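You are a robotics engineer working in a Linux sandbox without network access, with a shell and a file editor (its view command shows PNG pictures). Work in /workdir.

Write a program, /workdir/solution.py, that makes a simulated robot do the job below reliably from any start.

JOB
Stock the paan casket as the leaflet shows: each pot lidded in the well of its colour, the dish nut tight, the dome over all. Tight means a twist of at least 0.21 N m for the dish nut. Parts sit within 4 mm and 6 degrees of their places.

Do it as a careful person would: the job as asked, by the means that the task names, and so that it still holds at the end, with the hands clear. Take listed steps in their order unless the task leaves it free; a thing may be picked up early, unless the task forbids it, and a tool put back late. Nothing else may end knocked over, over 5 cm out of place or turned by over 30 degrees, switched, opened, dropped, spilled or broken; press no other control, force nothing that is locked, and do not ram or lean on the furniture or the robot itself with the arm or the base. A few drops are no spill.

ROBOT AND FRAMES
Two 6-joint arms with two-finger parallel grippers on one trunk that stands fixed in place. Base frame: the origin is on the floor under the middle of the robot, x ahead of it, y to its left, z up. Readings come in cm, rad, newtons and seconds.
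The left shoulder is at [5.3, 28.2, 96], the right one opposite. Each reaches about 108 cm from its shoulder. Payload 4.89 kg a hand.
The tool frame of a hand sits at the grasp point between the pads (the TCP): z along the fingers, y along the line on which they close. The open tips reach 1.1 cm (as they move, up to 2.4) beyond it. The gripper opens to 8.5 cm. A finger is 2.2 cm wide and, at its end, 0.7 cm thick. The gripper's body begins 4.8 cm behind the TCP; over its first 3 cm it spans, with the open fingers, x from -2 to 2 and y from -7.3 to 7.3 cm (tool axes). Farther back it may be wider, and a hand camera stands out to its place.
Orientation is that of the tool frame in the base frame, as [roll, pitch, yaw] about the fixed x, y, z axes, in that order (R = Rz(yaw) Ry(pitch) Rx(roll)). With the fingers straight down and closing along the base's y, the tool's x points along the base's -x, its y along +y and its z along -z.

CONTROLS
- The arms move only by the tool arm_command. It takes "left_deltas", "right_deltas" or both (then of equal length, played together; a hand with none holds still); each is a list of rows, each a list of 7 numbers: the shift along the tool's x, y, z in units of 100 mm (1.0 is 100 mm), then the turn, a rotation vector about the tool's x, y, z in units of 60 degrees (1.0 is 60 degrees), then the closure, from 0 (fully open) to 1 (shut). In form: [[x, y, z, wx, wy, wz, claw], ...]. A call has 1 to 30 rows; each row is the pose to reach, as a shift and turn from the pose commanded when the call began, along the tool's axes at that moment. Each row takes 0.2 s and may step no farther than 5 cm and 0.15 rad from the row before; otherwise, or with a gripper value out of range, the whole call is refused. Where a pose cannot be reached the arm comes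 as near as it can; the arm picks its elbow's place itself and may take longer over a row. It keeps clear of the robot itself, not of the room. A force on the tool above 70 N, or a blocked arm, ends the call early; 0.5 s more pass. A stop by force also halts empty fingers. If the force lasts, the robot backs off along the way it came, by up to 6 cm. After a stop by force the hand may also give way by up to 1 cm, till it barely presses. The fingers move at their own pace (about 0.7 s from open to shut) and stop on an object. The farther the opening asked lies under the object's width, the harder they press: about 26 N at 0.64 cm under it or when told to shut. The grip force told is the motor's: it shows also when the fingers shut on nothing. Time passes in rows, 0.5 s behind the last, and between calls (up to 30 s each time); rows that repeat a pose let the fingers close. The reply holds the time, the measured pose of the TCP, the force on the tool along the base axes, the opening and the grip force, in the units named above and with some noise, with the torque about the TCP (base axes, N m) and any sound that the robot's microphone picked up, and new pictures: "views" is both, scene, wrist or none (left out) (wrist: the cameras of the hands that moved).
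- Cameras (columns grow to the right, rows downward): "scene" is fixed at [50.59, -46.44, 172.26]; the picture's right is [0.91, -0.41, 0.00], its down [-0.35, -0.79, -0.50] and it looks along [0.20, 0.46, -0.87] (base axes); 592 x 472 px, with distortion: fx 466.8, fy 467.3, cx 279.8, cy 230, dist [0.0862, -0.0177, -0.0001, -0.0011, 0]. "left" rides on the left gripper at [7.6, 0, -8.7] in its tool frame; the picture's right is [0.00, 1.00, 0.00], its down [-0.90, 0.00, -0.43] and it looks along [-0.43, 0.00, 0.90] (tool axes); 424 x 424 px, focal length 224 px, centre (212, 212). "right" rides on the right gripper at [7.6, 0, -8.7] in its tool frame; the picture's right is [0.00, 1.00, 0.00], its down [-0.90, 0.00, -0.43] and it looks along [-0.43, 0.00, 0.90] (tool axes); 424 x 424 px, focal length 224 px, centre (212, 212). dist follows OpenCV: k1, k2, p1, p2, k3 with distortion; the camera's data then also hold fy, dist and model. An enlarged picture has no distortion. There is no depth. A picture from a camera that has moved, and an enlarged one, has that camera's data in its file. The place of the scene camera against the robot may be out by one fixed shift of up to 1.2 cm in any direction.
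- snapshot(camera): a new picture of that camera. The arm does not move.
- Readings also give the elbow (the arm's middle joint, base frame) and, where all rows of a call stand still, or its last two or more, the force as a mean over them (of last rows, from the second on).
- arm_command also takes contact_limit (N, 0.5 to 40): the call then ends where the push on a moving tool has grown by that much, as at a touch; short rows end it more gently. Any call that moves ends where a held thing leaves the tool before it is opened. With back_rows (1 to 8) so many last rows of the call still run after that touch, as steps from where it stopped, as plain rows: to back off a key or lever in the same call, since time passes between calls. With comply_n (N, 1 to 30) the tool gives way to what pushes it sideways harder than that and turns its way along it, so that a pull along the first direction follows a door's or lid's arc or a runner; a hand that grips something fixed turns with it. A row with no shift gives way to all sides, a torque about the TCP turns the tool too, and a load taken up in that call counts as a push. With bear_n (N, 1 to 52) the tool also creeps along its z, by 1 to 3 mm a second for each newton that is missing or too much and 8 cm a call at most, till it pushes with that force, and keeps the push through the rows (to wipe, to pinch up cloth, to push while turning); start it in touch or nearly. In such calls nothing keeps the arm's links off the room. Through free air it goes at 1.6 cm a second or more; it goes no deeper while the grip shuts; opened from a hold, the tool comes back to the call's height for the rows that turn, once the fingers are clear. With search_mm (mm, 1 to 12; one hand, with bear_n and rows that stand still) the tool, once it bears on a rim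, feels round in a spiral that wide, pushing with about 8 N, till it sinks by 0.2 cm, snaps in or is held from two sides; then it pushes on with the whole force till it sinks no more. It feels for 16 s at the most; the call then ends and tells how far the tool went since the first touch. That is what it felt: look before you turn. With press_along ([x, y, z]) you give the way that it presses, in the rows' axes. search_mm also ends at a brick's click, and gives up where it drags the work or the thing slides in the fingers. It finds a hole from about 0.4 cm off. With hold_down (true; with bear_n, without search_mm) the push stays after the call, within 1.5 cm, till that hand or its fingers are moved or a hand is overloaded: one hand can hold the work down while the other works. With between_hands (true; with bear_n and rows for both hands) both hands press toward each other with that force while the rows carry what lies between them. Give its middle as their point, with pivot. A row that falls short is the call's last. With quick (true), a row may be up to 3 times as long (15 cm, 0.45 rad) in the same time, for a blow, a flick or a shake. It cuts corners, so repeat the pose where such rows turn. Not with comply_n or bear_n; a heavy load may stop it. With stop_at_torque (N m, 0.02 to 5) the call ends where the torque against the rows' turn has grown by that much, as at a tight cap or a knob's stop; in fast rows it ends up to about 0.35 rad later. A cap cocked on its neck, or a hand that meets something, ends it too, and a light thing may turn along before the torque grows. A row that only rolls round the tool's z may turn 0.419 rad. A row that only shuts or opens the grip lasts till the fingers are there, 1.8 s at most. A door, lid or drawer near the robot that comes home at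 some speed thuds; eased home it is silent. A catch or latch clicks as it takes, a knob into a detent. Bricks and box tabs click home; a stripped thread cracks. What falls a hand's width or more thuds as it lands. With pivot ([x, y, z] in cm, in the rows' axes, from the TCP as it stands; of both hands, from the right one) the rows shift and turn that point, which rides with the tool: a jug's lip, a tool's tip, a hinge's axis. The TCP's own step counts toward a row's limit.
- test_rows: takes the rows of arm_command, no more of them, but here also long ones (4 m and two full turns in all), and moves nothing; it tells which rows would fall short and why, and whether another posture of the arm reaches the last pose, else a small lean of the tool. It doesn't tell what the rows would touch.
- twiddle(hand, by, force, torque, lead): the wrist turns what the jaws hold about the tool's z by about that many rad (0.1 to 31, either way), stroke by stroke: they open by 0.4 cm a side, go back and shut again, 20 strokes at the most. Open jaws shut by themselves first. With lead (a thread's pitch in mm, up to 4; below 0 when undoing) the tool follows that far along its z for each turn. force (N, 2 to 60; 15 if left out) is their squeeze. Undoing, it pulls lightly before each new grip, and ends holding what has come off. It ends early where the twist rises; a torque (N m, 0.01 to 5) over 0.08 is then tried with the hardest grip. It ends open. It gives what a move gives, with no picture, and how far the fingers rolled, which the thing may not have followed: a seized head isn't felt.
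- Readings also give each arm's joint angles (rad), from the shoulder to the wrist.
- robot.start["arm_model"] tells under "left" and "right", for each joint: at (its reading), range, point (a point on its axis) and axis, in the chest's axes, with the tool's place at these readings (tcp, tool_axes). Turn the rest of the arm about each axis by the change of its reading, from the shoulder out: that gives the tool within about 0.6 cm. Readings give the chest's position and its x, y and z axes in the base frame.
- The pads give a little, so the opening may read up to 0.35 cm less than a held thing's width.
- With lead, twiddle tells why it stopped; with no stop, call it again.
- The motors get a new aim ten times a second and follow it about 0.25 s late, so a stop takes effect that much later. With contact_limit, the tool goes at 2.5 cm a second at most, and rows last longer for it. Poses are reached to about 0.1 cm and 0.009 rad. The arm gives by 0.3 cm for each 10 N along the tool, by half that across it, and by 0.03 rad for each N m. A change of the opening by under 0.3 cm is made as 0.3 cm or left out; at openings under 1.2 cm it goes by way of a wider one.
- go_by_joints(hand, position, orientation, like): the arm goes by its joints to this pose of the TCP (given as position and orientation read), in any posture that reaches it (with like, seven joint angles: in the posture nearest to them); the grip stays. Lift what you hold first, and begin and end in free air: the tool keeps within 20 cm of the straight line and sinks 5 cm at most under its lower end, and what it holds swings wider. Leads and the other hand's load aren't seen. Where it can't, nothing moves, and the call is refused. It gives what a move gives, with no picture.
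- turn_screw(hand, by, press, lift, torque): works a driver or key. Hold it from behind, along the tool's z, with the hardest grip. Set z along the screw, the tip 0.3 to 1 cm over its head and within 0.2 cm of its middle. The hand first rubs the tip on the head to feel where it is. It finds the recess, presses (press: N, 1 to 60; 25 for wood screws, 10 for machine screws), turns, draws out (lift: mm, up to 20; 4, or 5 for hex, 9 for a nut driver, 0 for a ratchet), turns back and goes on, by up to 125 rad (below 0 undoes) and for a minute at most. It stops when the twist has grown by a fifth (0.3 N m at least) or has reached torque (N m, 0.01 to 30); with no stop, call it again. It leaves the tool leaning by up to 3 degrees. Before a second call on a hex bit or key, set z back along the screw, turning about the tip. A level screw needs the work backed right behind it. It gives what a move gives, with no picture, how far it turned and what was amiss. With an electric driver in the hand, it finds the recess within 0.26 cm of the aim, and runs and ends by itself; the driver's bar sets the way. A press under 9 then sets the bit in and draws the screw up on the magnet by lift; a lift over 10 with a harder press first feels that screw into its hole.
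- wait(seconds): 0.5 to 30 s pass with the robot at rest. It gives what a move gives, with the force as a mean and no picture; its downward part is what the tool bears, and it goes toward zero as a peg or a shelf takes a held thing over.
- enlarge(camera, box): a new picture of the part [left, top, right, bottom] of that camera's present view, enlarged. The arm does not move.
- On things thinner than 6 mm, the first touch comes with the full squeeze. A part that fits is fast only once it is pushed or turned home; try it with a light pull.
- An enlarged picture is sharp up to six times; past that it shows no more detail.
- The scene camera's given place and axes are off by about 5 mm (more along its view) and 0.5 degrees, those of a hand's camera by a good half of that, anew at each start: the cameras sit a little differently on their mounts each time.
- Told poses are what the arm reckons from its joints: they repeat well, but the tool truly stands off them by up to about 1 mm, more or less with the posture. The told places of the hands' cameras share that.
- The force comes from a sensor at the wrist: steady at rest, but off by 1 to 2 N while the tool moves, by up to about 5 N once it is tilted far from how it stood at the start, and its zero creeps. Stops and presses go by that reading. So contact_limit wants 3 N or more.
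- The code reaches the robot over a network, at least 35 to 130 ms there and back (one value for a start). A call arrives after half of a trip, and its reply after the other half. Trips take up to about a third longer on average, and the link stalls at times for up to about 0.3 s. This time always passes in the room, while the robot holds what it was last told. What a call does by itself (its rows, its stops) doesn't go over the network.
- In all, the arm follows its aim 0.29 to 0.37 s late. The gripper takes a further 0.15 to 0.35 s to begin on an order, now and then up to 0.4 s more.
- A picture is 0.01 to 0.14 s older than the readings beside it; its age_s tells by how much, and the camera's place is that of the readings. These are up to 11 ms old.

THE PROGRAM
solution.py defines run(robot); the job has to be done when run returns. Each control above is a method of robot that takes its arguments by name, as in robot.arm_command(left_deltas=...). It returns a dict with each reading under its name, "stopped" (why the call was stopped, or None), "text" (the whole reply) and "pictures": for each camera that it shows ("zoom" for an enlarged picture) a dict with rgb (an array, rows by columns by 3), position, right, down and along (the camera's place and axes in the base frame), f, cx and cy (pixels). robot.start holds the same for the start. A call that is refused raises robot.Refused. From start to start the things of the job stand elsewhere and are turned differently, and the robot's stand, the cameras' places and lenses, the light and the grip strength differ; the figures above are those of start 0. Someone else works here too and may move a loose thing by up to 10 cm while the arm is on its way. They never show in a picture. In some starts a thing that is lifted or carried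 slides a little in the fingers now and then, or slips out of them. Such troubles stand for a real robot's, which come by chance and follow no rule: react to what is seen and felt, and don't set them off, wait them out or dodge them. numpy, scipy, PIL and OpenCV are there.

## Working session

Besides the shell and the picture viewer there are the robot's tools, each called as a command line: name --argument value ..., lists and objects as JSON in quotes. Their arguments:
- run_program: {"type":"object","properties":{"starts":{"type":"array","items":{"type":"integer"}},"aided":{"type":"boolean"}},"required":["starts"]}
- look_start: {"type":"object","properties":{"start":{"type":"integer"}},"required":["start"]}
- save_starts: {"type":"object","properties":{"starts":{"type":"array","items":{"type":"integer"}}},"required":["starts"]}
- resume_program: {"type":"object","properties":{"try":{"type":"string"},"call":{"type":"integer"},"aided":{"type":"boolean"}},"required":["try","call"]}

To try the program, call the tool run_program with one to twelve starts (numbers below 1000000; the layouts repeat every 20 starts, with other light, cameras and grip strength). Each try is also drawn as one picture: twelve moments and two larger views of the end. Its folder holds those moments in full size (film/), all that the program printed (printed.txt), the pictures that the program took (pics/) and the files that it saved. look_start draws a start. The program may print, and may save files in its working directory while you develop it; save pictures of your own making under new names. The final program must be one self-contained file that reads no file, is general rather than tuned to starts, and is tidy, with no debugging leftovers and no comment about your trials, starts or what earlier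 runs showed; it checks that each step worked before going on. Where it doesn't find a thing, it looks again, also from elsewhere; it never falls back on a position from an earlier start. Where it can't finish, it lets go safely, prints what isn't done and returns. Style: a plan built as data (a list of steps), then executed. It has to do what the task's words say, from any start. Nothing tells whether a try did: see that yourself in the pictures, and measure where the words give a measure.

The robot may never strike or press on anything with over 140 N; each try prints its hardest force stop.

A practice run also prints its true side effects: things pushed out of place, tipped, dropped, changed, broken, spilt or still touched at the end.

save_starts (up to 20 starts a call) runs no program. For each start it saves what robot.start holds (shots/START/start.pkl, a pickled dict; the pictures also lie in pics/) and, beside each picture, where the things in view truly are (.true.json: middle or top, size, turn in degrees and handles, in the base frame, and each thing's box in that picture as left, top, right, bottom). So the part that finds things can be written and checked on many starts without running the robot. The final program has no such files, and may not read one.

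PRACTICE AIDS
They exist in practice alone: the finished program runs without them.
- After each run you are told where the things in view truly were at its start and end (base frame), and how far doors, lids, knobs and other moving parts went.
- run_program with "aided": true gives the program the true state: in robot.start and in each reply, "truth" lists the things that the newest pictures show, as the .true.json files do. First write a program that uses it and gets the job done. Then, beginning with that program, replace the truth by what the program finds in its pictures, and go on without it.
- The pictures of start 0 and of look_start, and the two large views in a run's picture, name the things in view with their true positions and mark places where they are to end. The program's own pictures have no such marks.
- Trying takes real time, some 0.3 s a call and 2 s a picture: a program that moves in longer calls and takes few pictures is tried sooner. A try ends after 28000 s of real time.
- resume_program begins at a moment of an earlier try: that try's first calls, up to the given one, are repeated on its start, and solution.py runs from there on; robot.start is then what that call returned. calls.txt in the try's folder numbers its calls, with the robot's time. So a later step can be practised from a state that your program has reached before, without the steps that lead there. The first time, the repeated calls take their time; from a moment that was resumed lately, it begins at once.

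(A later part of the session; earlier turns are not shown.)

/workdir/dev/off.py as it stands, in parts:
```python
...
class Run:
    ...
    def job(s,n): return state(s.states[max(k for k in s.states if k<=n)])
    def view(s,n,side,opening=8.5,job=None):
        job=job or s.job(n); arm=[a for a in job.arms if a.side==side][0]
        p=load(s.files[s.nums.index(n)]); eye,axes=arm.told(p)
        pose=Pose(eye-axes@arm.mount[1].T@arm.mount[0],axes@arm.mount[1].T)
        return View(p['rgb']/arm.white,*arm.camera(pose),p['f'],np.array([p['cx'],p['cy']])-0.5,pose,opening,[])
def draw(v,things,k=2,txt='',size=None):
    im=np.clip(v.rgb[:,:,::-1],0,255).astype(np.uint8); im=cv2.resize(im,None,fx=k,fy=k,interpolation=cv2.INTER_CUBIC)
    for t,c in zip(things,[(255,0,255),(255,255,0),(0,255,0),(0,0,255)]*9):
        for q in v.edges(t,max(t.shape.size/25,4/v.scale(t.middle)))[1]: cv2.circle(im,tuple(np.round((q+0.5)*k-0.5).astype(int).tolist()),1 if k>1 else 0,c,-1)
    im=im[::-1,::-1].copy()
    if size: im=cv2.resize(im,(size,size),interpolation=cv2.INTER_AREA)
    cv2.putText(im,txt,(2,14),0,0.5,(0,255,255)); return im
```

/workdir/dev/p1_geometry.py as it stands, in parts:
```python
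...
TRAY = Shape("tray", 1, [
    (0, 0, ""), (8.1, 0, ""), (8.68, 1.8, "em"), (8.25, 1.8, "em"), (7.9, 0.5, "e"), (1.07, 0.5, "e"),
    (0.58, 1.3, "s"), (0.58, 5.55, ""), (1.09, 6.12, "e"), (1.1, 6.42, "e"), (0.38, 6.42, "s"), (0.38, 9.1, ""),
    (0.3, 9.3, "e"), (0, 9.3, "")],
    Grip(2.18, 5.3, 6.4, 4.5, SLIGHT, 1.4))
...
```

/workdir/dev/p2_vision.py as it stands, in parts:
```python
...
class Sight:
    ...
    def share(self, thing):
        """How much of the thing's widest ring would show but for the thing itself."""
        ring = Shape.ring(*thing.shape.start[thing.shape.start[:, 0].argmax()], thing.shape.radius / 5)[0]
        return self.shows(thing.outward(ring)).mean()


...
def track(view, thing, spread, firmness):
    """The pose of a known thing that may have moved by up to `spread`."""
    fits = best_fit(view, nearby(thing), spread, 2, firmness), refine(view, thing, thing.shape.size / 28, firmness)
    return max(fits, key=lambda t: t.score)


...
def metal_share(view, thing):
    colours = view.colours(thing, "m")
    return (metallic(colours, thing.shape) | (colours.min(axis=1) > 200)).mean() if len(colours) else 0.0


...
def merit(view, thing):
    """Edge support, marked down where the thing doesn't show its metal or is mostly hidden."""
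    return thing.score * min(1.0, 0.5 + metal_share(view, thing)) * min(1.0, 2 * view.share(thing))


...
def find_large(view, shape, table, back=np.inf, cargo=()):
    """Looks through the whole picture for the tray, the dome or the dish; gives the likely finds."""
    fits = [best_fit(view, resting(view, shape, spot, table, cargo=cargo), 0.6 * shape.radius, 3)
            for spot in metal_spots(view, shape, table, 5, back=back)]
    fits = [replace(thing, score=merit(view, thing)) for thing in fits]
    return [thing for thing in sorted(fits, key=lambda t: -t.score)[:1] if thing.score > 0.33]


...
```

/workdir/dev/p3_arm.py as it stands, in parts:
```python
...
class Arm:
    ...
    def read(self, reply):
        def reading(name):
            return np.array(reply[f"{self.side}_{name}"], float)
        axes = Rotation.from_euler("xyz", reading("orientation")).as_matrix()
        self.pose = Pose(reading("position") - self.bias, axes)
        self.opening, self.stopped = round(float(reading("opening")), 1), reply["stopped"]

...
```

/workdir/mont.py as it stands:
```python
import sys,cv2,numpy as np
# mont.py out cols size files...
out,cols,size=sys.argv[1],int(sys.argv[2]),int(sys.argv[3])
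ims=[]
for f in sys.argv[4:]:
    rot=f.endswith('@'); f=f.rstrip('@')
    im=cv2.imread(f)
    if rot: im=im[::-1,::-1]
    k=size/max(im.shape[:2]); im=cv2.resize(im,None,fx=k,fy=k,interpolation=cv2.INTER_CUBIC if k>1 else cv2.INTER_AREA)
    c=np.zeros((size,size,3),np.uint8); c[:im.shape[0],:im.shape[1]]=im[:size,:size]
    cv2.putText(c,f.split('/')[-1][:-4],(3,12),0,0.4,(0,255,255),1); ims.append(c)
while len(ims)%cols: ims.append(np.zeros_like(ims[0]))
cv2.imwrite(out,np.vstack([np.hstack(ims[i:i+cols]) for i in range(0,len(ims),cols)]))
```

```bash
cd /workdir/dev; ./lg 018_start205 "DROP ON PURPOSE <nut" 12;  ./lg 018_start215 "DROP ON PURPOSE <dome" 14; ./lg 018_start208 "DROP ON PURPOSE <dome" 14; grep -B8 -A3 "doesn't show" ../runs/018_start208/log.txt | cut -c1-200; grep -B10 "didn't close" ../runs/018_start215/log.txt | cut -c1-200; ./lg 018_start215 "didn't close" 8
```

```text
1481.2 #627 DROP ON PURPOSE <nut [ 84.09 -16.42 87.89] t20 s0.68> tray [84.86 -3.2 80.7 ]
1482.5 #628 SOUND ['heard: thud']
1484.1 #629 TROUBLE dropped on purpose
1484.1 #629 > recover
1485.0 #630 > find_tray
1551.7 #650 TROUBLE the tray isn't to be seen
1551.7 #650 > changes
1563.5 #653 changed [[93.41 -9.11 77.5 ] [ 76.61 -42.91 77.5 ] [ 75.81 -44.71 77.5 ] [91.61 -9.91 77.5 ] [94.21 -7.31 77.5 ]] truth [('dish nut', [94.0, -8.8, 77.3], 90)]
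1563.5 #658 cand <nut [93.96 -8.85 77.31] t90 s0.58> | err [-0.04 -0.05 0.01] tilt 90 
1563.5 #658 > inspect <nut [93.96 -8.85 77.31] t90 s0.58>
1596.7 #662 = <nut [93.92 -8.82 77.36] t90 s0.69> | err [-0.08 -0.02 0.06] tilt 90 
1596.7 #662 > lay_aside [<nut [93.92 -8.82 77.36] t90 s0.69>]
1980.0 #809 DROP ON PURPOSE <dome [76.78 -0.63 94.28] t4 s0.55> tray [76.63 -9. 80.67]
1982.9 #811 TROUBLE dropped on purpose
1982.9 #811 > recover
1983.7 #812 > find_tray
2021.8 #823 > changes
2031.2 #826 changed [[75.53 13.58 83.11] [72.33 28.78 83.11] [66.33 19.58 83.11] [81.53 22.78 83.11] [65.73 8.58 83.11]] truth [('casket dome', [77.3, 14.2, 82.6], 142)]
2031.2 #831 cand <dome [76.36 10.22 87.32] t40 s0.40> | err [-0.94 -3.98 4.72] tilt 142 
2031.2 #831 > inspect <dome [76.36 10.22 87.32] t40 s0.40>
2045.0 #835 = None 
2045.0 #835 > scan right [76.21 -0.28 79.11] 21.27 5
2055.6 #838 cand <dome [76.68 11.89 84.79] t16 s0.52> | err [-0.62 -2.31 2.19] tilt 142 
2055.6 #838 > inspect <dome [76.68 11.89 84.79] t16 s0.52>
2070.2 #843 = None 
2070.2 #843 > inspect <dome [76.21 -0.28 79.11] t0 s0.00>
1567.8 #633 DROP ON PURPOSE <dome [80.14 0.68 93.96] t4 s0.58> tray [ 80.3 -10.67 80.72]
1570.6 #635 TROUBLE dropped on purpose
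1570.6 #635 > recover
1571.5 #636 > find_tray
1586.1 #641 > changes
1596.0 #644 changed [[77.37 5.42 82.89] [79.97 42.82 82.89] [79.37 16.22 82.89] [83.37 -3.78 82.89] [68.77 -1.38 82.89]] truth []
1596.0 #649 cand <dome [80.51 0.6 87.25] t8 s0.28> | err [ 0.31 -0.8 1.05] tilt 34 
1596.0 #649 > inspect <dome [80.51 0.6 87.25] t8 s0.28>
1626.5 #656 = <dome [80.17 1.51 86.15] t34 s0.62> | err [-0.03 0.11 -0.05] tilt 34 
1626.5 #656 > pick <dome [80.17 1.51 86.15] t34 s0.62> {left ([80.17 5. 92.24] yaw90 lean14) w2.2 lean20 bite1.8} seat:dome
1660.5 #669 TROUBLE the dome doesn't show in the fingers
1660.5 #669 > recover
1662.2 #670 > put_down left
1680.6 #676 > find_tray
1639.7 #660   look left <dome [80.18  1.52 86.09] t33 s0.65> moved [ 0.01  0.01 -0.06]  | err [-0.02  0.12 -0.11] tilt 34 
1639.7 #660   grasp left <dome [80.18  1.52 86.09] t33 s0.65> [1.82 {left ([80.22  4.99 92.2 ] yaw89 lean13) w2.2 lean20 bite1.8}] cpu 0.3
1645.8 #662     . arm_command [[contact_limit 6]] [80.2, 5.45, 93.85] F [0.0, 0.1, -0.3] T [-0.07, 0.01, 0.02] o 3.51  
1648.7 #663     . arm_command [[contact_limit 3.50]] [80.27, 5.11, 92.23] F [-0.3, -0.4, 0.3] T [0.01, -0.04, 0.04] o 3.51  
1650.2 #664     opening 0.00 -> 2.2
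1653.5 #666   load <dome [80.25  1.47 97.04] t33 s0.65> in hand [1.93 0.   6.8 ] [-0.34  0.   -0.94] o 2.2  | err [-0.05 -1.63  0.74] tilt 13 
1653.5 #666  > place left seat:dome
1660.5 #669    load <dome [ 80.34 -10.55  93.91] t0 s0.65> in hand [1.93 0.   6.8 ] [-0.34  0.   -0.94] o 2.2  | err [-1.16  0.75 -0.19] tilt 15 
1660.5 #669    TROUBLE the dome doesn't show in the fingers
1660.5 #669  > recover
1662.2 #670     opening 0.00 -> 2.2
1662.2 #670   > put_down left
 999.8 #422   identify <lid [ 64.   -14.95  77.26] t0 s0.76>  | err [ 0.    0.05 -0.04] tilt 0  cpu 1
 999.8 #422    = <lid [ 64.   -14.95  77.26] t0 s0.76>  | err [ 0.    0.05 -0.04] tilt 0 
 999.8 #422  grasp right <pot [63.68 -2.76 77.78] t0 s0.79 c[ 0.93 -0.01]> [1.34 {right ([63.68 -2.76 79.74] yaw23 lean0) w4.0 lean0 bite2.0}] cpu 0.5
 999.8 #422  > pick <pot [63.68 -2.76 77.78] t0 s0.79 c[ 0.93 -0.01]> {right ([63.68 -2.76 79.74] yaw23 lean0) w4.0 lean0 bite2.0} seat:pot1
1008.5 #426   look right <pot [63.67 -2.75 77.74] t0 s0.83 c[ 0.93 -0.01]> moved [-0.01  0.01 -0.04]  | err [-0.03  0.05  0.04] tilt 0 red po
1008.5 #426   grasp right <pot [63.67 -2.75 77.74] t0 s0.83 c[ 0.93 -0.01]> [1.34 {right ([63.67 -2.75 79.7 ] yaw23 lean0) w4.0 lean0 bite2.0}] cpu 0.5
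1014.7 #428     . arm_command [[contact_limit 6]] [63.64, -2.81, 81.49] F [-0.7, 0.3, -0.5] T [-0.03, -0.09, 0.0] o 5.45  
1017.8 #429     . arm_command [[contact_limit 3.50]] [63.65, -2.8, 79.72] F [-0.2, 0.1, -0.1] T [-0.01, -0.03, 0.0] o 5.45  
1019.4 #430     opening 0.00 -> 0.0
1021.1 #431     opening 5.45 -> 5.5
1021.1 #431   TROUBLE the fingers didn't close on a part 4.05 cm wide
1021.1 #431 TROUBLE the fingers didn't close on a part 4.05 cm wide
1021.1 #431 > recover
1024.5 #432 > find_tray
1034.2 #436 > changes
1037.6 #438 changed [[59.99 -8.3 78.61] [63.79 -2.3 78.61] [63.99 0.7 78.61] [62.19 -4.7 78.61] [65.39 -4.7 78.61]] truth []
1037.6 #443 cand <pot [60.42 -8.69 77.65] t4 s0.87> | err [ 0.02 0.01 -0.05] tilt 0 red po
1037.6 #443 cand <pot [63.23 -2.11 79.6 ] t78 s0.23> | err [2.83 6.59 1.9 ] tilt 0 red po
1037.6 #443 > inspect <pot [60.42 -8.69 77.65] t4 s0.87>
```

```bash
cd /workdir/runs; ls 018_start215/film | tail -3; python ../mont.py /tmp/m.png 3 560 018_start215/film/11_* 018_start205/film/11_* 018_start208/film/10_*; for d in 018*; do grep -h "twiddle\|thread_left" $d/log.txt | cut -c1-260; echo; done
```

```text
09_1528s.png
10_1844s.png
11_2255s.png

1285.7 #585    = thread_left 0.71
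1363.2 #590    . twiddle [[hand right] [by 25] [lead 1.25] [torque 0.30]] [80.23, -10.77, 86.73] F [-0.4, 0.1, -1.2] T [-0.03, -0.07, -0.01] o 3.88  ['fingers rolled: 18.326', 'strokes: 7']
1427.5 #591    . twiddle [[hand right] [by 22.33] [lead 1.25] [torque 0.30]] [80.28, -10.7, 86.46] F [-0.5, 0.2, -1.1] T [-0.04, -0.08, 0.01] o 3.88  ['fingers rolled: 15.708', 'strokes: 6']
1463.3 #592    . twiddle [[hand right] [by 6.62] [lead 1.25] [torque 0.30]] [80.17, -10.73, 86.39] F [-0.7, 0.6, -1.2] T [-0.09, -0.1, -0.01] o 3.88 the twist at the wrist rose to the torque asked for ['fingers rolled: 3.613', 'strokes: 4']
1470.1 #597    = thread_left -0.03

1598.2 #701    = thread_left 0.69
1673.2 #706    . twiddle [[hand right] [by 25] [lead 1.25] [torque 0.30]] [77.78, 0.7, 86.76] F [-0.2, 0.2, -0.2] T [-0.01, -0.03, -0.02] o 4.16  ['fingers rolled: 18.326', 'strokes: 7']
1736.9 #707    . twiddle [[hand right] [by 21.19] [lead 1.25] [torque 0.30]] [77.72, 0.65, 86.5] F [-0.2, 0.3, 0.1] T [-0.06, -0.01, -0.01] o 4.12  ['fingers rolled: 15.708', 'strokes: 6']
1772.4 #708    . twiddle [[hand right] [by 5.48] [lead 1.25] [torque 0.30]] [77.76, 0.68, 86.45] F [-0.3, 0.3, 0.1] T [-0.04, -0.05, -0.02] o 3.92 the twist at the wrist rose to the torque asked for ['fingers rolled: 3.491', 'strokes: 4']
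1778.1 #713    = thread_left -0.10

1769.4 #785    = thread_left 0.71
1844.2 #790    . twiddle [[hand right] [by 25] [lead 1.25] [torque 0.30]] [76.72, -8.96, 86.77] F [-0.1, 0.7, 0.0] T [-0.11, -0.03, -0.02] o 3.89  ['fingers rolled: 18.326', 'strokes: 7']
1906.3 #791    . twiddle [[hand right] [by 22.34] [lead 1.25] [torque 0.30]] [76.76, -9.0, 86.54] F [-0.5, 0.2, 0.1] T [-0.05, -0.06, -0.02] o 3.89  ['fingers rolled: 15.708', 'strokes: 6']
1940.7 #792    . twiddle [[hand right] [by 6.64] [lead 1.25] [torque 0.30]] [76.78, -8.99, 86.46] F [-0.6, 0.9, 0.1] T [-0.15, -0.08, -0.02] o 3.91 the twist at the wrist rose to the torque asked for ['fingers rolled: 3.543', 'strokes: 4']
1946.9 #797    = thread_left -0.03
```

View /tmp/m.png

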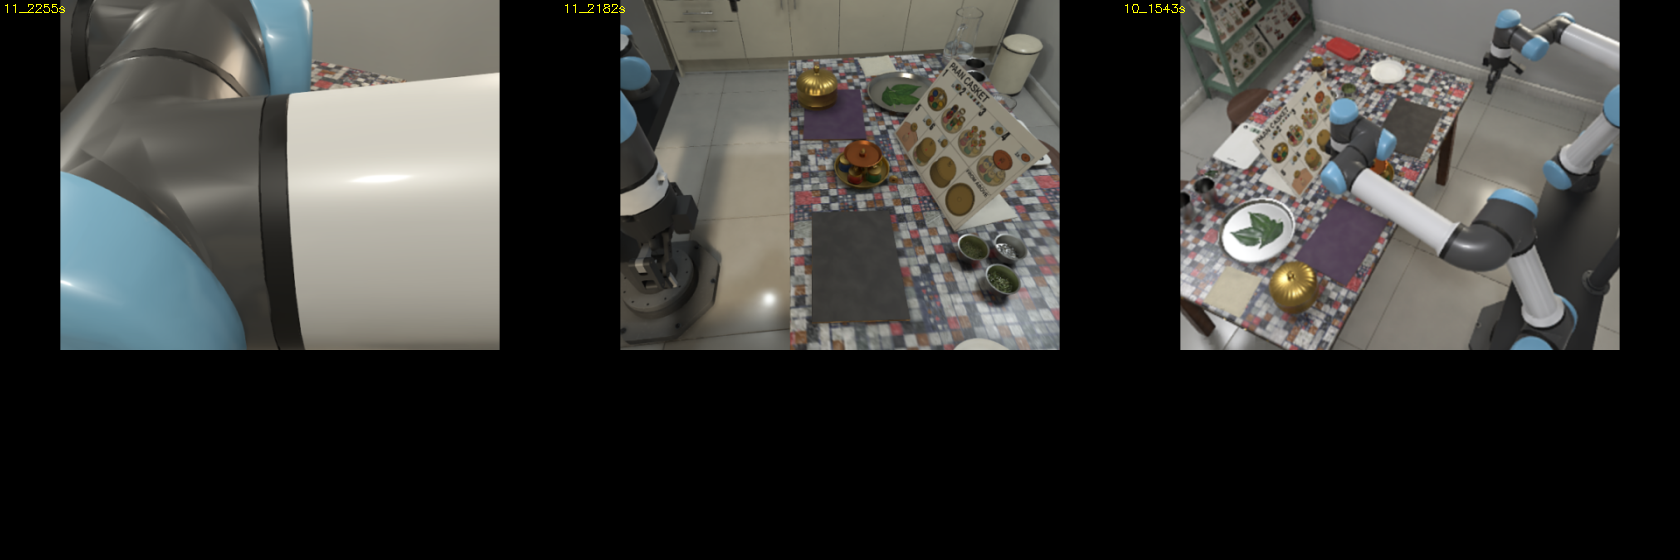

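```bash
cd /workdir/runs; sed -n '/#630  *> find_tray/,/#650/p' 018_start205/log.txt | cut -c1-170; for d in 018* 015* 014*; do echo $d $(grep -c "> find_tray" $d/log.txt) $(grep -c "tray isn't to be" $d/log.txt) $(grep "look.*<tray" $d/log.txt | grep -o " s0\.[0-9]*" | sort | head -8 | tr -d '\n'); done; cat > /tmp/d6.py <<'E'
exec(open('/workdir/dev/off.py').read())
r=Run('018_start205'); job=r.job(650); ims=[]
for n in [n for n in r.nums if 630<n<=650]:
    best=None
    for side in ('right','left'):
        v=r.view(n,side,8.5,job); t=track(v,job.tray,1.0,3.0)
        if best is None or t.score>best[1].score: best=v,t,side
    v,t,side=best; f=find_large(v,TRAY,job.table,cargo=job.tray.cargo) if v.focal<230 else None
    print(n,side,'%.2f merit %.2f metal %.2f share %.2f'%(t.score,merit(v,t),metal_share(v,t),v.share(t)),f and (f[0].middle,f[0].score))
    ims.append(draw(v,[t],1,txt=str(n)))
ims=(ims*2)[:8]
cv2.imwrite('/tmp/m.png',np.vstack([np.hstack(ims[:4]),np.hstack(ims[-4:])]))
E
../dev/py /tmp/d6.py
```

```text
1485.0 #630   > find_tray
1551.7 #650    TROUBLE the tray isn't to be seen
018_start205 13 5 s0.55 s0.55 s0.57 s0.58 s0.59 s0.59 s0.60 s0.60
018_start208 9 0 s0.52 s0.57 s0.60 s0.61 s0.61 s0.62 s0.62 s0.62
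018_start210 8 0 s0.58 s0.59 s0.61 s0.62 s0.63 s0.63 s0.63 s0.64
018_start215 8 0 s0.56 s0.58 s0.60 s0.61 s0.61 s0.62 s0.62 s0.62
015_start16 3 0 s0.74 s0.74 s0.75 s0.75 s0.77 s0.78 s0.78 s0.81
015_start17 13 0 s0.58 s0.61 s0.62 s0.63 s0.63 s0.64 s0.64 s0.65
015_start18 4 0 s0.43 s0.57 s0.59 s0.59 s0.60 s0.60 s0.60 s0.61
014_start11 10 0 s0.13 s0.72 s0.75 s0.75 s0.75 s0.76 s0.76 s0.78
014_start4 13 0 s0.60 s0.60 s0.61 s0.62 s0.62 s0.63 s0.63 s0.63
014_start9 2 0 s0.64 s0.65 s0.72 s0.73 s0.74 s0.75 s0.76 s0.76
632 left 0.60 merit 0.60 metal 0.70 share 1.00 (array([85.47, -2.75, 80.11]), np.float64(0.5942159622916633))
635 right 0.53 merit 0.53 metal 0.61 share 1.00 []
639 left 0.47 merit 0.47 metal 0.61 share 1.00 []
643 left 0.44 merit 0.44 metal 0.50 share 1.00 []
646 right 0.62 merit 0.62 metal 0.68 share 1.00 []
650 left 0.58 merit 0.58 metal 0.59 share 1.00 []
```

View /tmp/m.png

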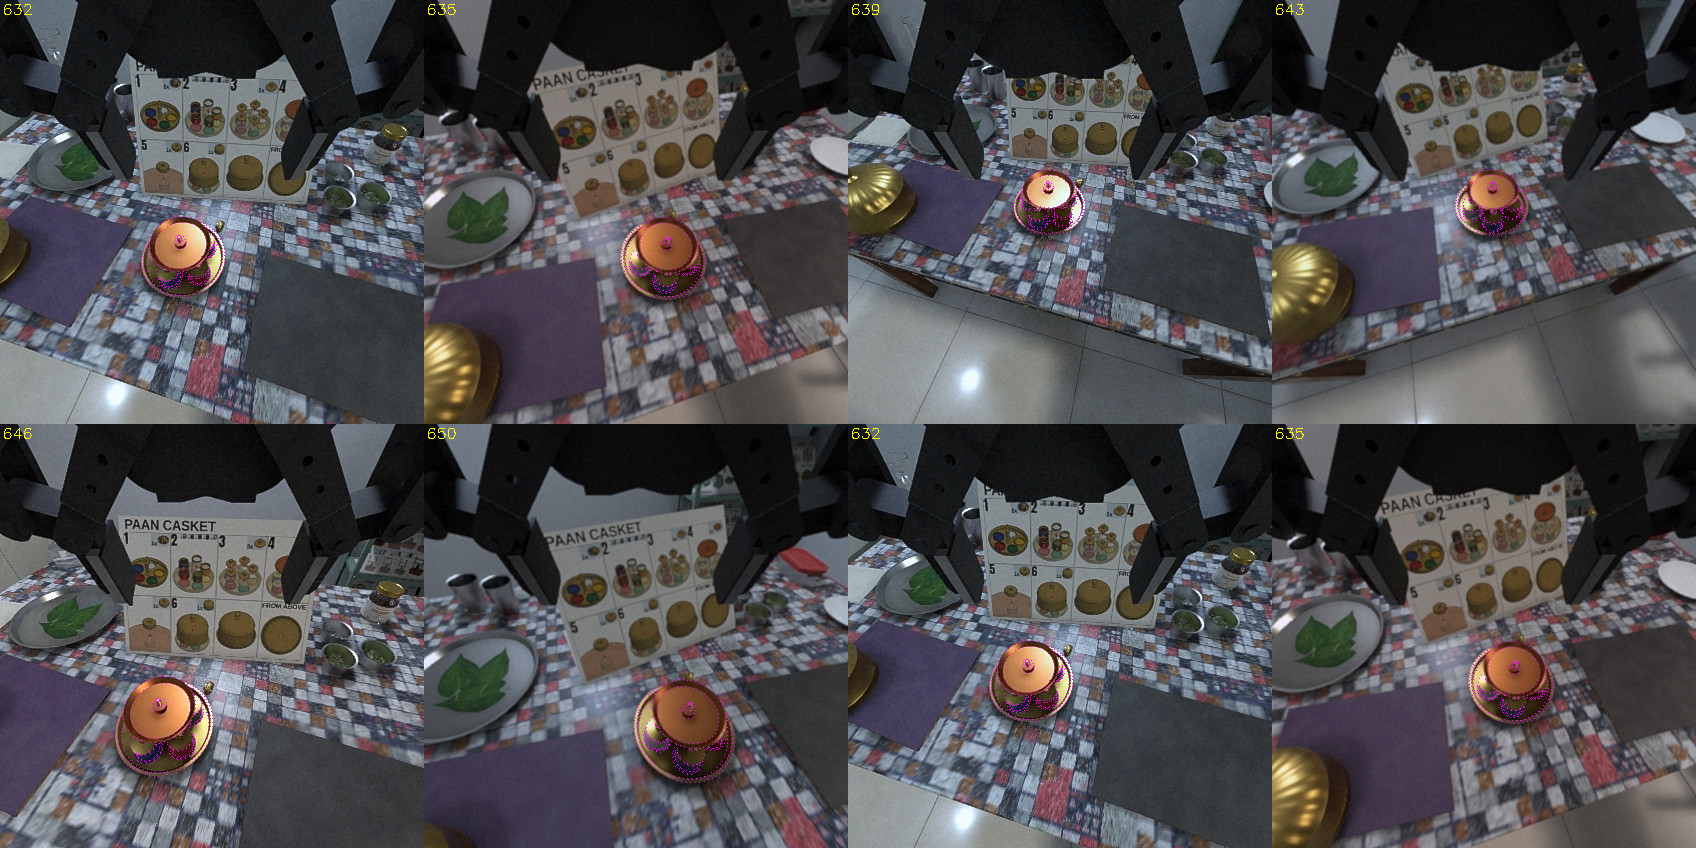

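```bash
cd /workdir/dev; wc -l p*.py; cat p1_geometry.py
```

```text
  334 p1_geometry.py
  426 p2_vision.py
  293 p3_arm.py
  835 p4_job.py
 1888 total
"""Stock the paan casket: pots into their wells, lids, leaf dish, nut, dome.

Every part is a turned shape, so one edge fitter finds them all in the hand cameras' pictures.
Lengths are in cm, angles in degrees unless a name says otherwise.
"""
import itertools
from copy import copy
from dataclasses import dataclass, field, replace
from functools import lru_cache

import cv2
import numpy as np
from numpy.lib.stride_tricks import sliding_window_view
from scipy.spatial.transform import Rotation

UP = np.array([0.0, 0.0, 1.0])
FINGERS_DOWN = np.diag([-1.0, 1.0, -1.0])


class Trouble(Exception):
    """A step didn't work as planned."""


class Missing(Trouble):
    """A search of the whole table didn't bring up a part."""


# ---------------------------------------------------------------- geometry

def norm(v):
    return np.linalg.norm(v, axis=-1)


def unit(v):
    v = np.asarray(v, float)
    return v / np.maximum(norm(v), 1e-9)[..., None]


def flat(v):
    return v * [1, 1, 0]


def wrap(degrees):
    return (degrees + 180) % 360 - 180


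def bearing(v):
    return np.degrees(np.arctan2(v[1], v[0]))


def heading(degrees):
    a = np.radians(degrees)
    return np.stack([np.cos(a), np.sin(a), 0 * a], -1)


def angle(a, b):
    return np.degrees(np.arccos(np.clip(unit(a) @ unit(b), -1, 1)))


def spin(vector):
    return Rotation.from_rotvec(vector).as_matrix()


def turn(axis, degrees):
    return spin(unit(axis) * np.radians(degrees))


def swing(a, b):
    """The shortest rotation that takes direction a to direction b."""
    axis = np.cross(a, b)
    return turn(axis if norm(axis) > 1e-6 else np.cross(a, [0.6, 0.8, 0.0]), angle(a, b))


def directions(limit, step):
    """Unit vectors about `step` apart that lean up to `limit` from the vertical."""
    found = []
    for lean in np.arange(0, limit + 1, step):
        count = max(1, round(360 * np.sin(np.radians(lean)) / step))
        found += [turn(heading(a), lean) @ UP for a in np.arange(count) * 360 / count]
    return found


class Shape:
    """A solid of revolution. Its outline is a list of (radius, height, marks).

    Marks: 'e' the corner shows as a ring-shaped edge; and for the face up to the next corner:
    's' its silhouette shows, 'm' it is bare metal, 'c' it carries the part's colour.
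    The first grip is the one that seats the part; the others serve to right it when it has fallen.
    """

    def __init__(self, name, count, outline, *grips):
        self.name, self.count, self.grips = name, count, grips
        self.marks = [corner[2] for corner in outline]
        self.start = np.array([corner[:2] for corner in outline], float)
        self.radius, self.height = self.start.max(axis=0)
        self.start[:, 1] -= self.height / 2
        self.run = np.roll(self.start, -1, axis=0) - self.start
        self.size = np.hypot(*self.start.T).max()
        self.cloud = self.surface(0.3 + self.size / 20)

    def marked(self, mark):
        return [i for i, marks in enumerate(self.marks) if mark in marks]

    @staticmethod
    def ring(radius, height, spacing):
        count = max(8, int(2 * np.pi * radius / spacing))
        out = heading((np.arange(count) + 0.5) * 360 / count)
        return radius * out + height * UP, np.cross(UP, out)

    def edges(self, eye, spacing):
        """Points on the rings and silhouettes as seen from `eye`, and the edges' directions."""
        found = [self.ring(*self.start[i], spacing) for i in self.marked("e")]
        for i in self.marked("s"):
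            (r, z), (dr, dz) = self.start[i], self.run[i]
            cosine = (r * dz + dr * (eye[2] - z)) / (dz * np.hypot(eye[0], eye[1]) + 1e-9)
            if abs(cosine) < 1:
                count = max(1, int(np.hypot(dr, dz) / spacing))
                t = ((np.arange(count) + 0.5) / count)[:, None]
                for side in (-1, 1):
                    out = heading(bearing(eye) + side * np.degrees(np.arccos(cosine)))
                    line = dr * out + dz * UP
                    found.append((r * out + z * UP + t * line, np.tile(unit(line), (count, 1))))
        return [np.concatenate(part) for part in zip(*found)]

    def surface(self, spacing, mark=""):
        """Points spread over the faces that bear this mark (all faces if none is given)."""
        rings = [np.zeros((0, 3))]
        for i in self.marked(mark):
            count = int(np.ceil(norm(self.run[i]) / spacing))
            steps = (np.arange(count) + (0.5 if mark else 0.0)) / count
            rings += [self.ring(*(self.start[i] + t * self.run[i]), spacing)[0] for t in steps]
        return np.concatenate(rings)

    def hides(self, points, eye):
        """Tells for each point whether the solid lies between it and the eye."""
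        ray = unit(eye - points)
        (r, z), (dr, dz) = self.start.T, self.run.T
        dz = np.where(np.abs(dz) < 1e-3, 1e-3, dz)
        share, rate = (points[:, 2:] - z) / dz, ray[:, 2:] / dz
        a = (ray[:, :2] ** 2).sum(1)[:, None] - (dr * rate) ** 2
        b = (points[:, :2] * ray[:, :2]).sum(1)[:, None] - (r + dr * share) * dr * rate
        c = (points[:, :2] ** 2).sum(1)[:, None] - (r + dr * share) ** 2
        hit = False
        with np.errstate(invalid="ignore", divide="ignore"):
            root = np.sqrt(b * b - a * c)
            for t in ((root - b) / a, (-root - b) / a):
                hit = hit | (t > 0.06) & (t < norm(eye - points)[:, None]) & (np.abs(share + t * rate - 0.5) <= 0.5)
        return hit.any(axis=1)

    def depth(self, axis):
        """How far the solid reaches below its middle when its axis points this way."""
        return (self.start[:, 0] * np.hypot(axis[0], axis[1]) - self.start[:, 1] * axis[2]).max()


SLIGHT = (0, 10, -10, 20, -20, 30, -30)
STEEP = SLIGHT + (45, -45, 60, -60)
ANY_WAY = tuple(range(-180, 180, 15))


@dataclass(frozen=True)
class Grip:
    """A round stretch of a part for the pads: its width and its ends.

    The tips may not pass the height `limit`, the hand `leans` so from the part's axis,
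    and the fingers come down wider by `slack`. An `endwise` grip is one on the two ends instead.
    """
    width: float
    low: float
    high: float
    limit: float = None
    leans: tuple = ANY_WAY
    slack: float = 0.9
    endwise: bool = False


POT = Shape("pot", 5, [
    (0, 0, "m"), (1.8, 0, "e"), (1.99, 0.2, "esc"), (1.99, 2.92, ""), (2.02, 2.92, "em"), (2.03, 3.4, "em"),
    (1.76, 3.4, "e"), (1.76, 2.4, ""), (0, 2.4, "")],
    Grip(4.05, 1.7, 3.4, 1.4, STEEP, 1.4), Grip(4.0, 0.4, 2.9), Grip(3.4, 0.0, 3.4, leans=STEEP, endwise=True))
LID = Shape("lid", 5, [
    (0, 0, "m"), (1.5, 0, "esm"), (1.68, 0.6, "m"), (2.07, 0.6, "em"), (2.08, 0.8, "em"), (0.45, 1.2, "m"),
    (0.67, 1.45, "sm"), (0.67, 2.3, "em"), (0, 2.5, "")],
    Grip(1.34, 1.45, 2.3, 1.27, STEEP, 1.4), Grip(4.16, 0.6, 0.8), Grip(3.3, 0.0, 0.6, 0.57, (180, 170, -170)))
NUT = Shape("nut", 1, [
    (0.42, 0, "em"), (0.8, 0, "esm"), (0.8, 0.42, "m"), (1.3, 0.48, ""), (1.38, 0.56, "esm"), (1.38, 1.3, ""),
    (1.31, 1.4, "em"), (0.42, 1.4, "e")],
    Grip(2.8, 0.5, 1.3, -0.6, STEEP, 1.4), Grip(2.8, 0.5, 1.3))
DISH = Shape("dish", 1, [
    (0.43, 0, ""), (5.0, 0, ""), (5.8, 1.04, "em"), (4.9, 0.28, "em"), (1.08, 0.28, "es"), (1.08, 1.6, "e"),
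    (0.43, 1.6, "e")],
    Grip(2.16, 0.55, 1.6, 0.45, SLIGHT, 1.4))
DOME = Shape("dome", 1, [
    (0, 0, ""), (7.76, 0, "es"), (7.83, 6.72, "esm"), (7.52, 7.7, "sm"), (6.4, 9.0, "sm"), (4.8, 10.1, "sm"),
    (2.8, 10.7, "m"), (1.29, 10.95, "e"), (0.6, 11.4, ""), (0.6, 11.8, ""), (1.08, 12.2, "es"), (1.08, 13.55, "e"),
    (0, 14.1, "")],
    Grip(2.16, 12.0, 13.55, 11.4, SLIGHT, 1.4))
TRAY = Shape("tray", 1, [
    (0, 0, ""), (8.1, 0, ""), (8.68, 1.8, "em"), (8.25, 1.8, "em"), (7.9, 0.5, "e"), (1.07, 0.5, "e"),
    (0.58, 1.3, "s"), (0.58, 5.55, ""), (1.09, 6.12, "e"), (1.1, 6.42, "e"), (0.38, 6.42, "s"), (0.38, 9.1, ""),
    (0.3, 9.3, "e"), (0, 9.3, "")],
    Grip(2.18, 5.3, 6.4, 4.5, SLIGHT, 1.4))
WELL = Shape("well", 5, [
    (0, 0, ""), (2.38, 0, "ec"), (2.41, 0.7, "ec"), (2.22, 0.7, "c"), (2.13, 0.53, "ec"), (2.12, 0.02, ""),
    (0, 0.02, "")])
SMALL = (POT, LID, NUT)
PARTS = (DOME, DISH, *SMALL)


@dataclass(frozen=True)
class Seat:
    """A part's place: its foot's height over the tray's foot, there and where it meets its guide."""
    shape: Shape
    height: float
    entry: float
    well: int = None


WELLS = [Seat(WELL, 0.5, 0.5, k) for k in range(5)]
POT_SEATS = [Seat(POT, 0.5, 1.2, k) for k in range(5)]
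LID_SEATS = [Seat(LID, 3.33, 3.9, k) for k in range(5)]
DISH_SEAT = Seat(DISH, 6.38, 9.3)
NUT_STARTED = Seat(NUT, 8.75, 9.3)
NUT_HOME = Seat(NUT, 7.98, 9.3)
DOME_SEAT = Seat(DOME, 0.42, 1.8)

WELL_CIRCLE = 4.89      # from the post to the middle of a well
THREAD_PITCH = 1.25     # mm
BOARD = 0.8             # thickness of the boards that the parts lie on or lean against


@dataclass(eq=False)
class Thing:
    """A shape at a pose (its middle and its axes); `score` tells how well a picture bore it out.

    A pot has its `colour`. The tray has the colours of its wells, and the seats that are filled as `cargo`.
    """
    shape: Shape
    middle: np.ndarray
    axes: np.ndarray = field(default_factory=lambda: np.eye(3))
    score: float = 0.0
    colour: np.ndarray = None
    cargo: tuple = ()

    @property
    def axis(self):
        return self.axes[:, 2]

    @property
    def tilt(self):
        return angle(self.axis, UP)

    @property
    def bottom(self):
        return self.middle[2] - self.shape.depth(self.axis)

    @property
    def top(self):
        return self.middle[2] + self.shape.depth(-self.axis)

    def at(self, height):
        """The point on the axis at this height above the foot."""
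        return self.middle + (height - self.shape.height / 2) * self.axis

    def inward(self, points):
        return (points - self.middle) @ self.axes

    def outward(self, points):
        return points @ self.axes.T + self.middle

    def seated(self, seat):
        """The part of this seat as it would sit on this tray."""
        aside = 0 if seat.well is None else WELL_CIRCLE * self.axes @ heading(72.0 * seat.well)
        return Thing(seat.shape, self.at(seat.height + seat.shape.height / 2) + aside)

    def solids(self):
        return [self, *map(self.seated, [*WELLS, *self.cargo] if self.shape is TRAY else [])]


@dataclass(frozen=True, eq=False)
class Pose:
    """A place of the TCP with the tool's axes."""
    tcp: np.ndarray
    axes: np.ndarray

    def shifted(self, by):
        return Pose(self.tcp + by, self.axes)

    def back(self, length):
        return self.shifted(-length * self.axes[:, 2])

    def take(self, thing):
        """The thing in the tool's frame."""
        return replace(thing, middle=(thing.middle - self.tcp) @ self.axes, axes=self.axes.T @ thing.axes)

    def carry(self, thing):
        """A thing given in the tool's frame, in the base frame."""
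        return replace(thing, middle=self.tcp + self.axes @ thing.middle, axes=self.axes @ thing.axes)

    def turn_from(self, other):
        return np.degrees(np.arccos(np.clip((np.sum(self.axes * other.axes) - 1) / 2, -1, 1)))


def attitude(yaw, lean=0.0):
    """Tool axes with the fingers down, the camera looking along `yaw`, and the tips leaning that way."""
    return turn(UP, yaw) @ turn([0, -1, 0], lean) @ FINGERS_DOWN


def tip_reach(opening):
    """How far the finger tips reach beyond the TCP; the linkage swings them forward as they close."""
    return np.sqrt(5.75 ** 2 - (opening / 2 - 0.55) ** 2) - 3.3


@lru_cache
def hand_boxes(opening):
    """Boxes (low and high corners, tool axes) round the finger tips, the linkage, the body and the camera."""
    half, tip = opening / 2, tip_reach(opening)
    finger = np.array([[[-1.1, half, tip - 1.4], [1.1, half + 0.85, tip]],
                       [[-1.1, half, tip - 3.0], [1.1, half + 1.3, tip - 1.4]],
                       [[-1.4, half, tip - 3.8], [1.4, half + 2.0, tip - 3.0]],
                       [[-2.0, half, tip - 5.8], [2.0, half + 2.8, tip - 3.8]],
                       [[-0.8, half, tip - 5.2], [0.8, min(half + 3.9, 7.5), tip - 3.5]],
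                       [[-2.0, 0.6 * half, -6.0], [2.0, min(half + 5.0, 7.5), tip - 5.2]]])
    fingers = np.stack([finger, np.sort(finger * [1, -1, 1], axis=1)], axis=1).reshape(-1, 2, 3)
    body = [[[-2.0, -7.3, -9.5], [2.0, 7.3, -5.2]], [[-4.2, -4.5, -24.0], [4.2, 4.5, -7.8]],
            [[2.0, -2.6, -13.5], [10.3, 2.6, -7.3]]]
    return np.concatenate([fingers, body])


def hand_hides(points, eye, opening):
    """Tells for points in tool axes whether the hand lies between them and its camera."""
    boxes = hand_boxes(opening)[:-1]
    t = (boxes[None] - points[:, None, None]) / (eye - points + 1e-9)[:, None, None]
    enter, leave = t.min(axis=2).max(axis=2), t.max(axis=2).min(axis=2)
    return ((enter < leave) & (leave > 0) & (enter < 1)).any(axis=1)
```

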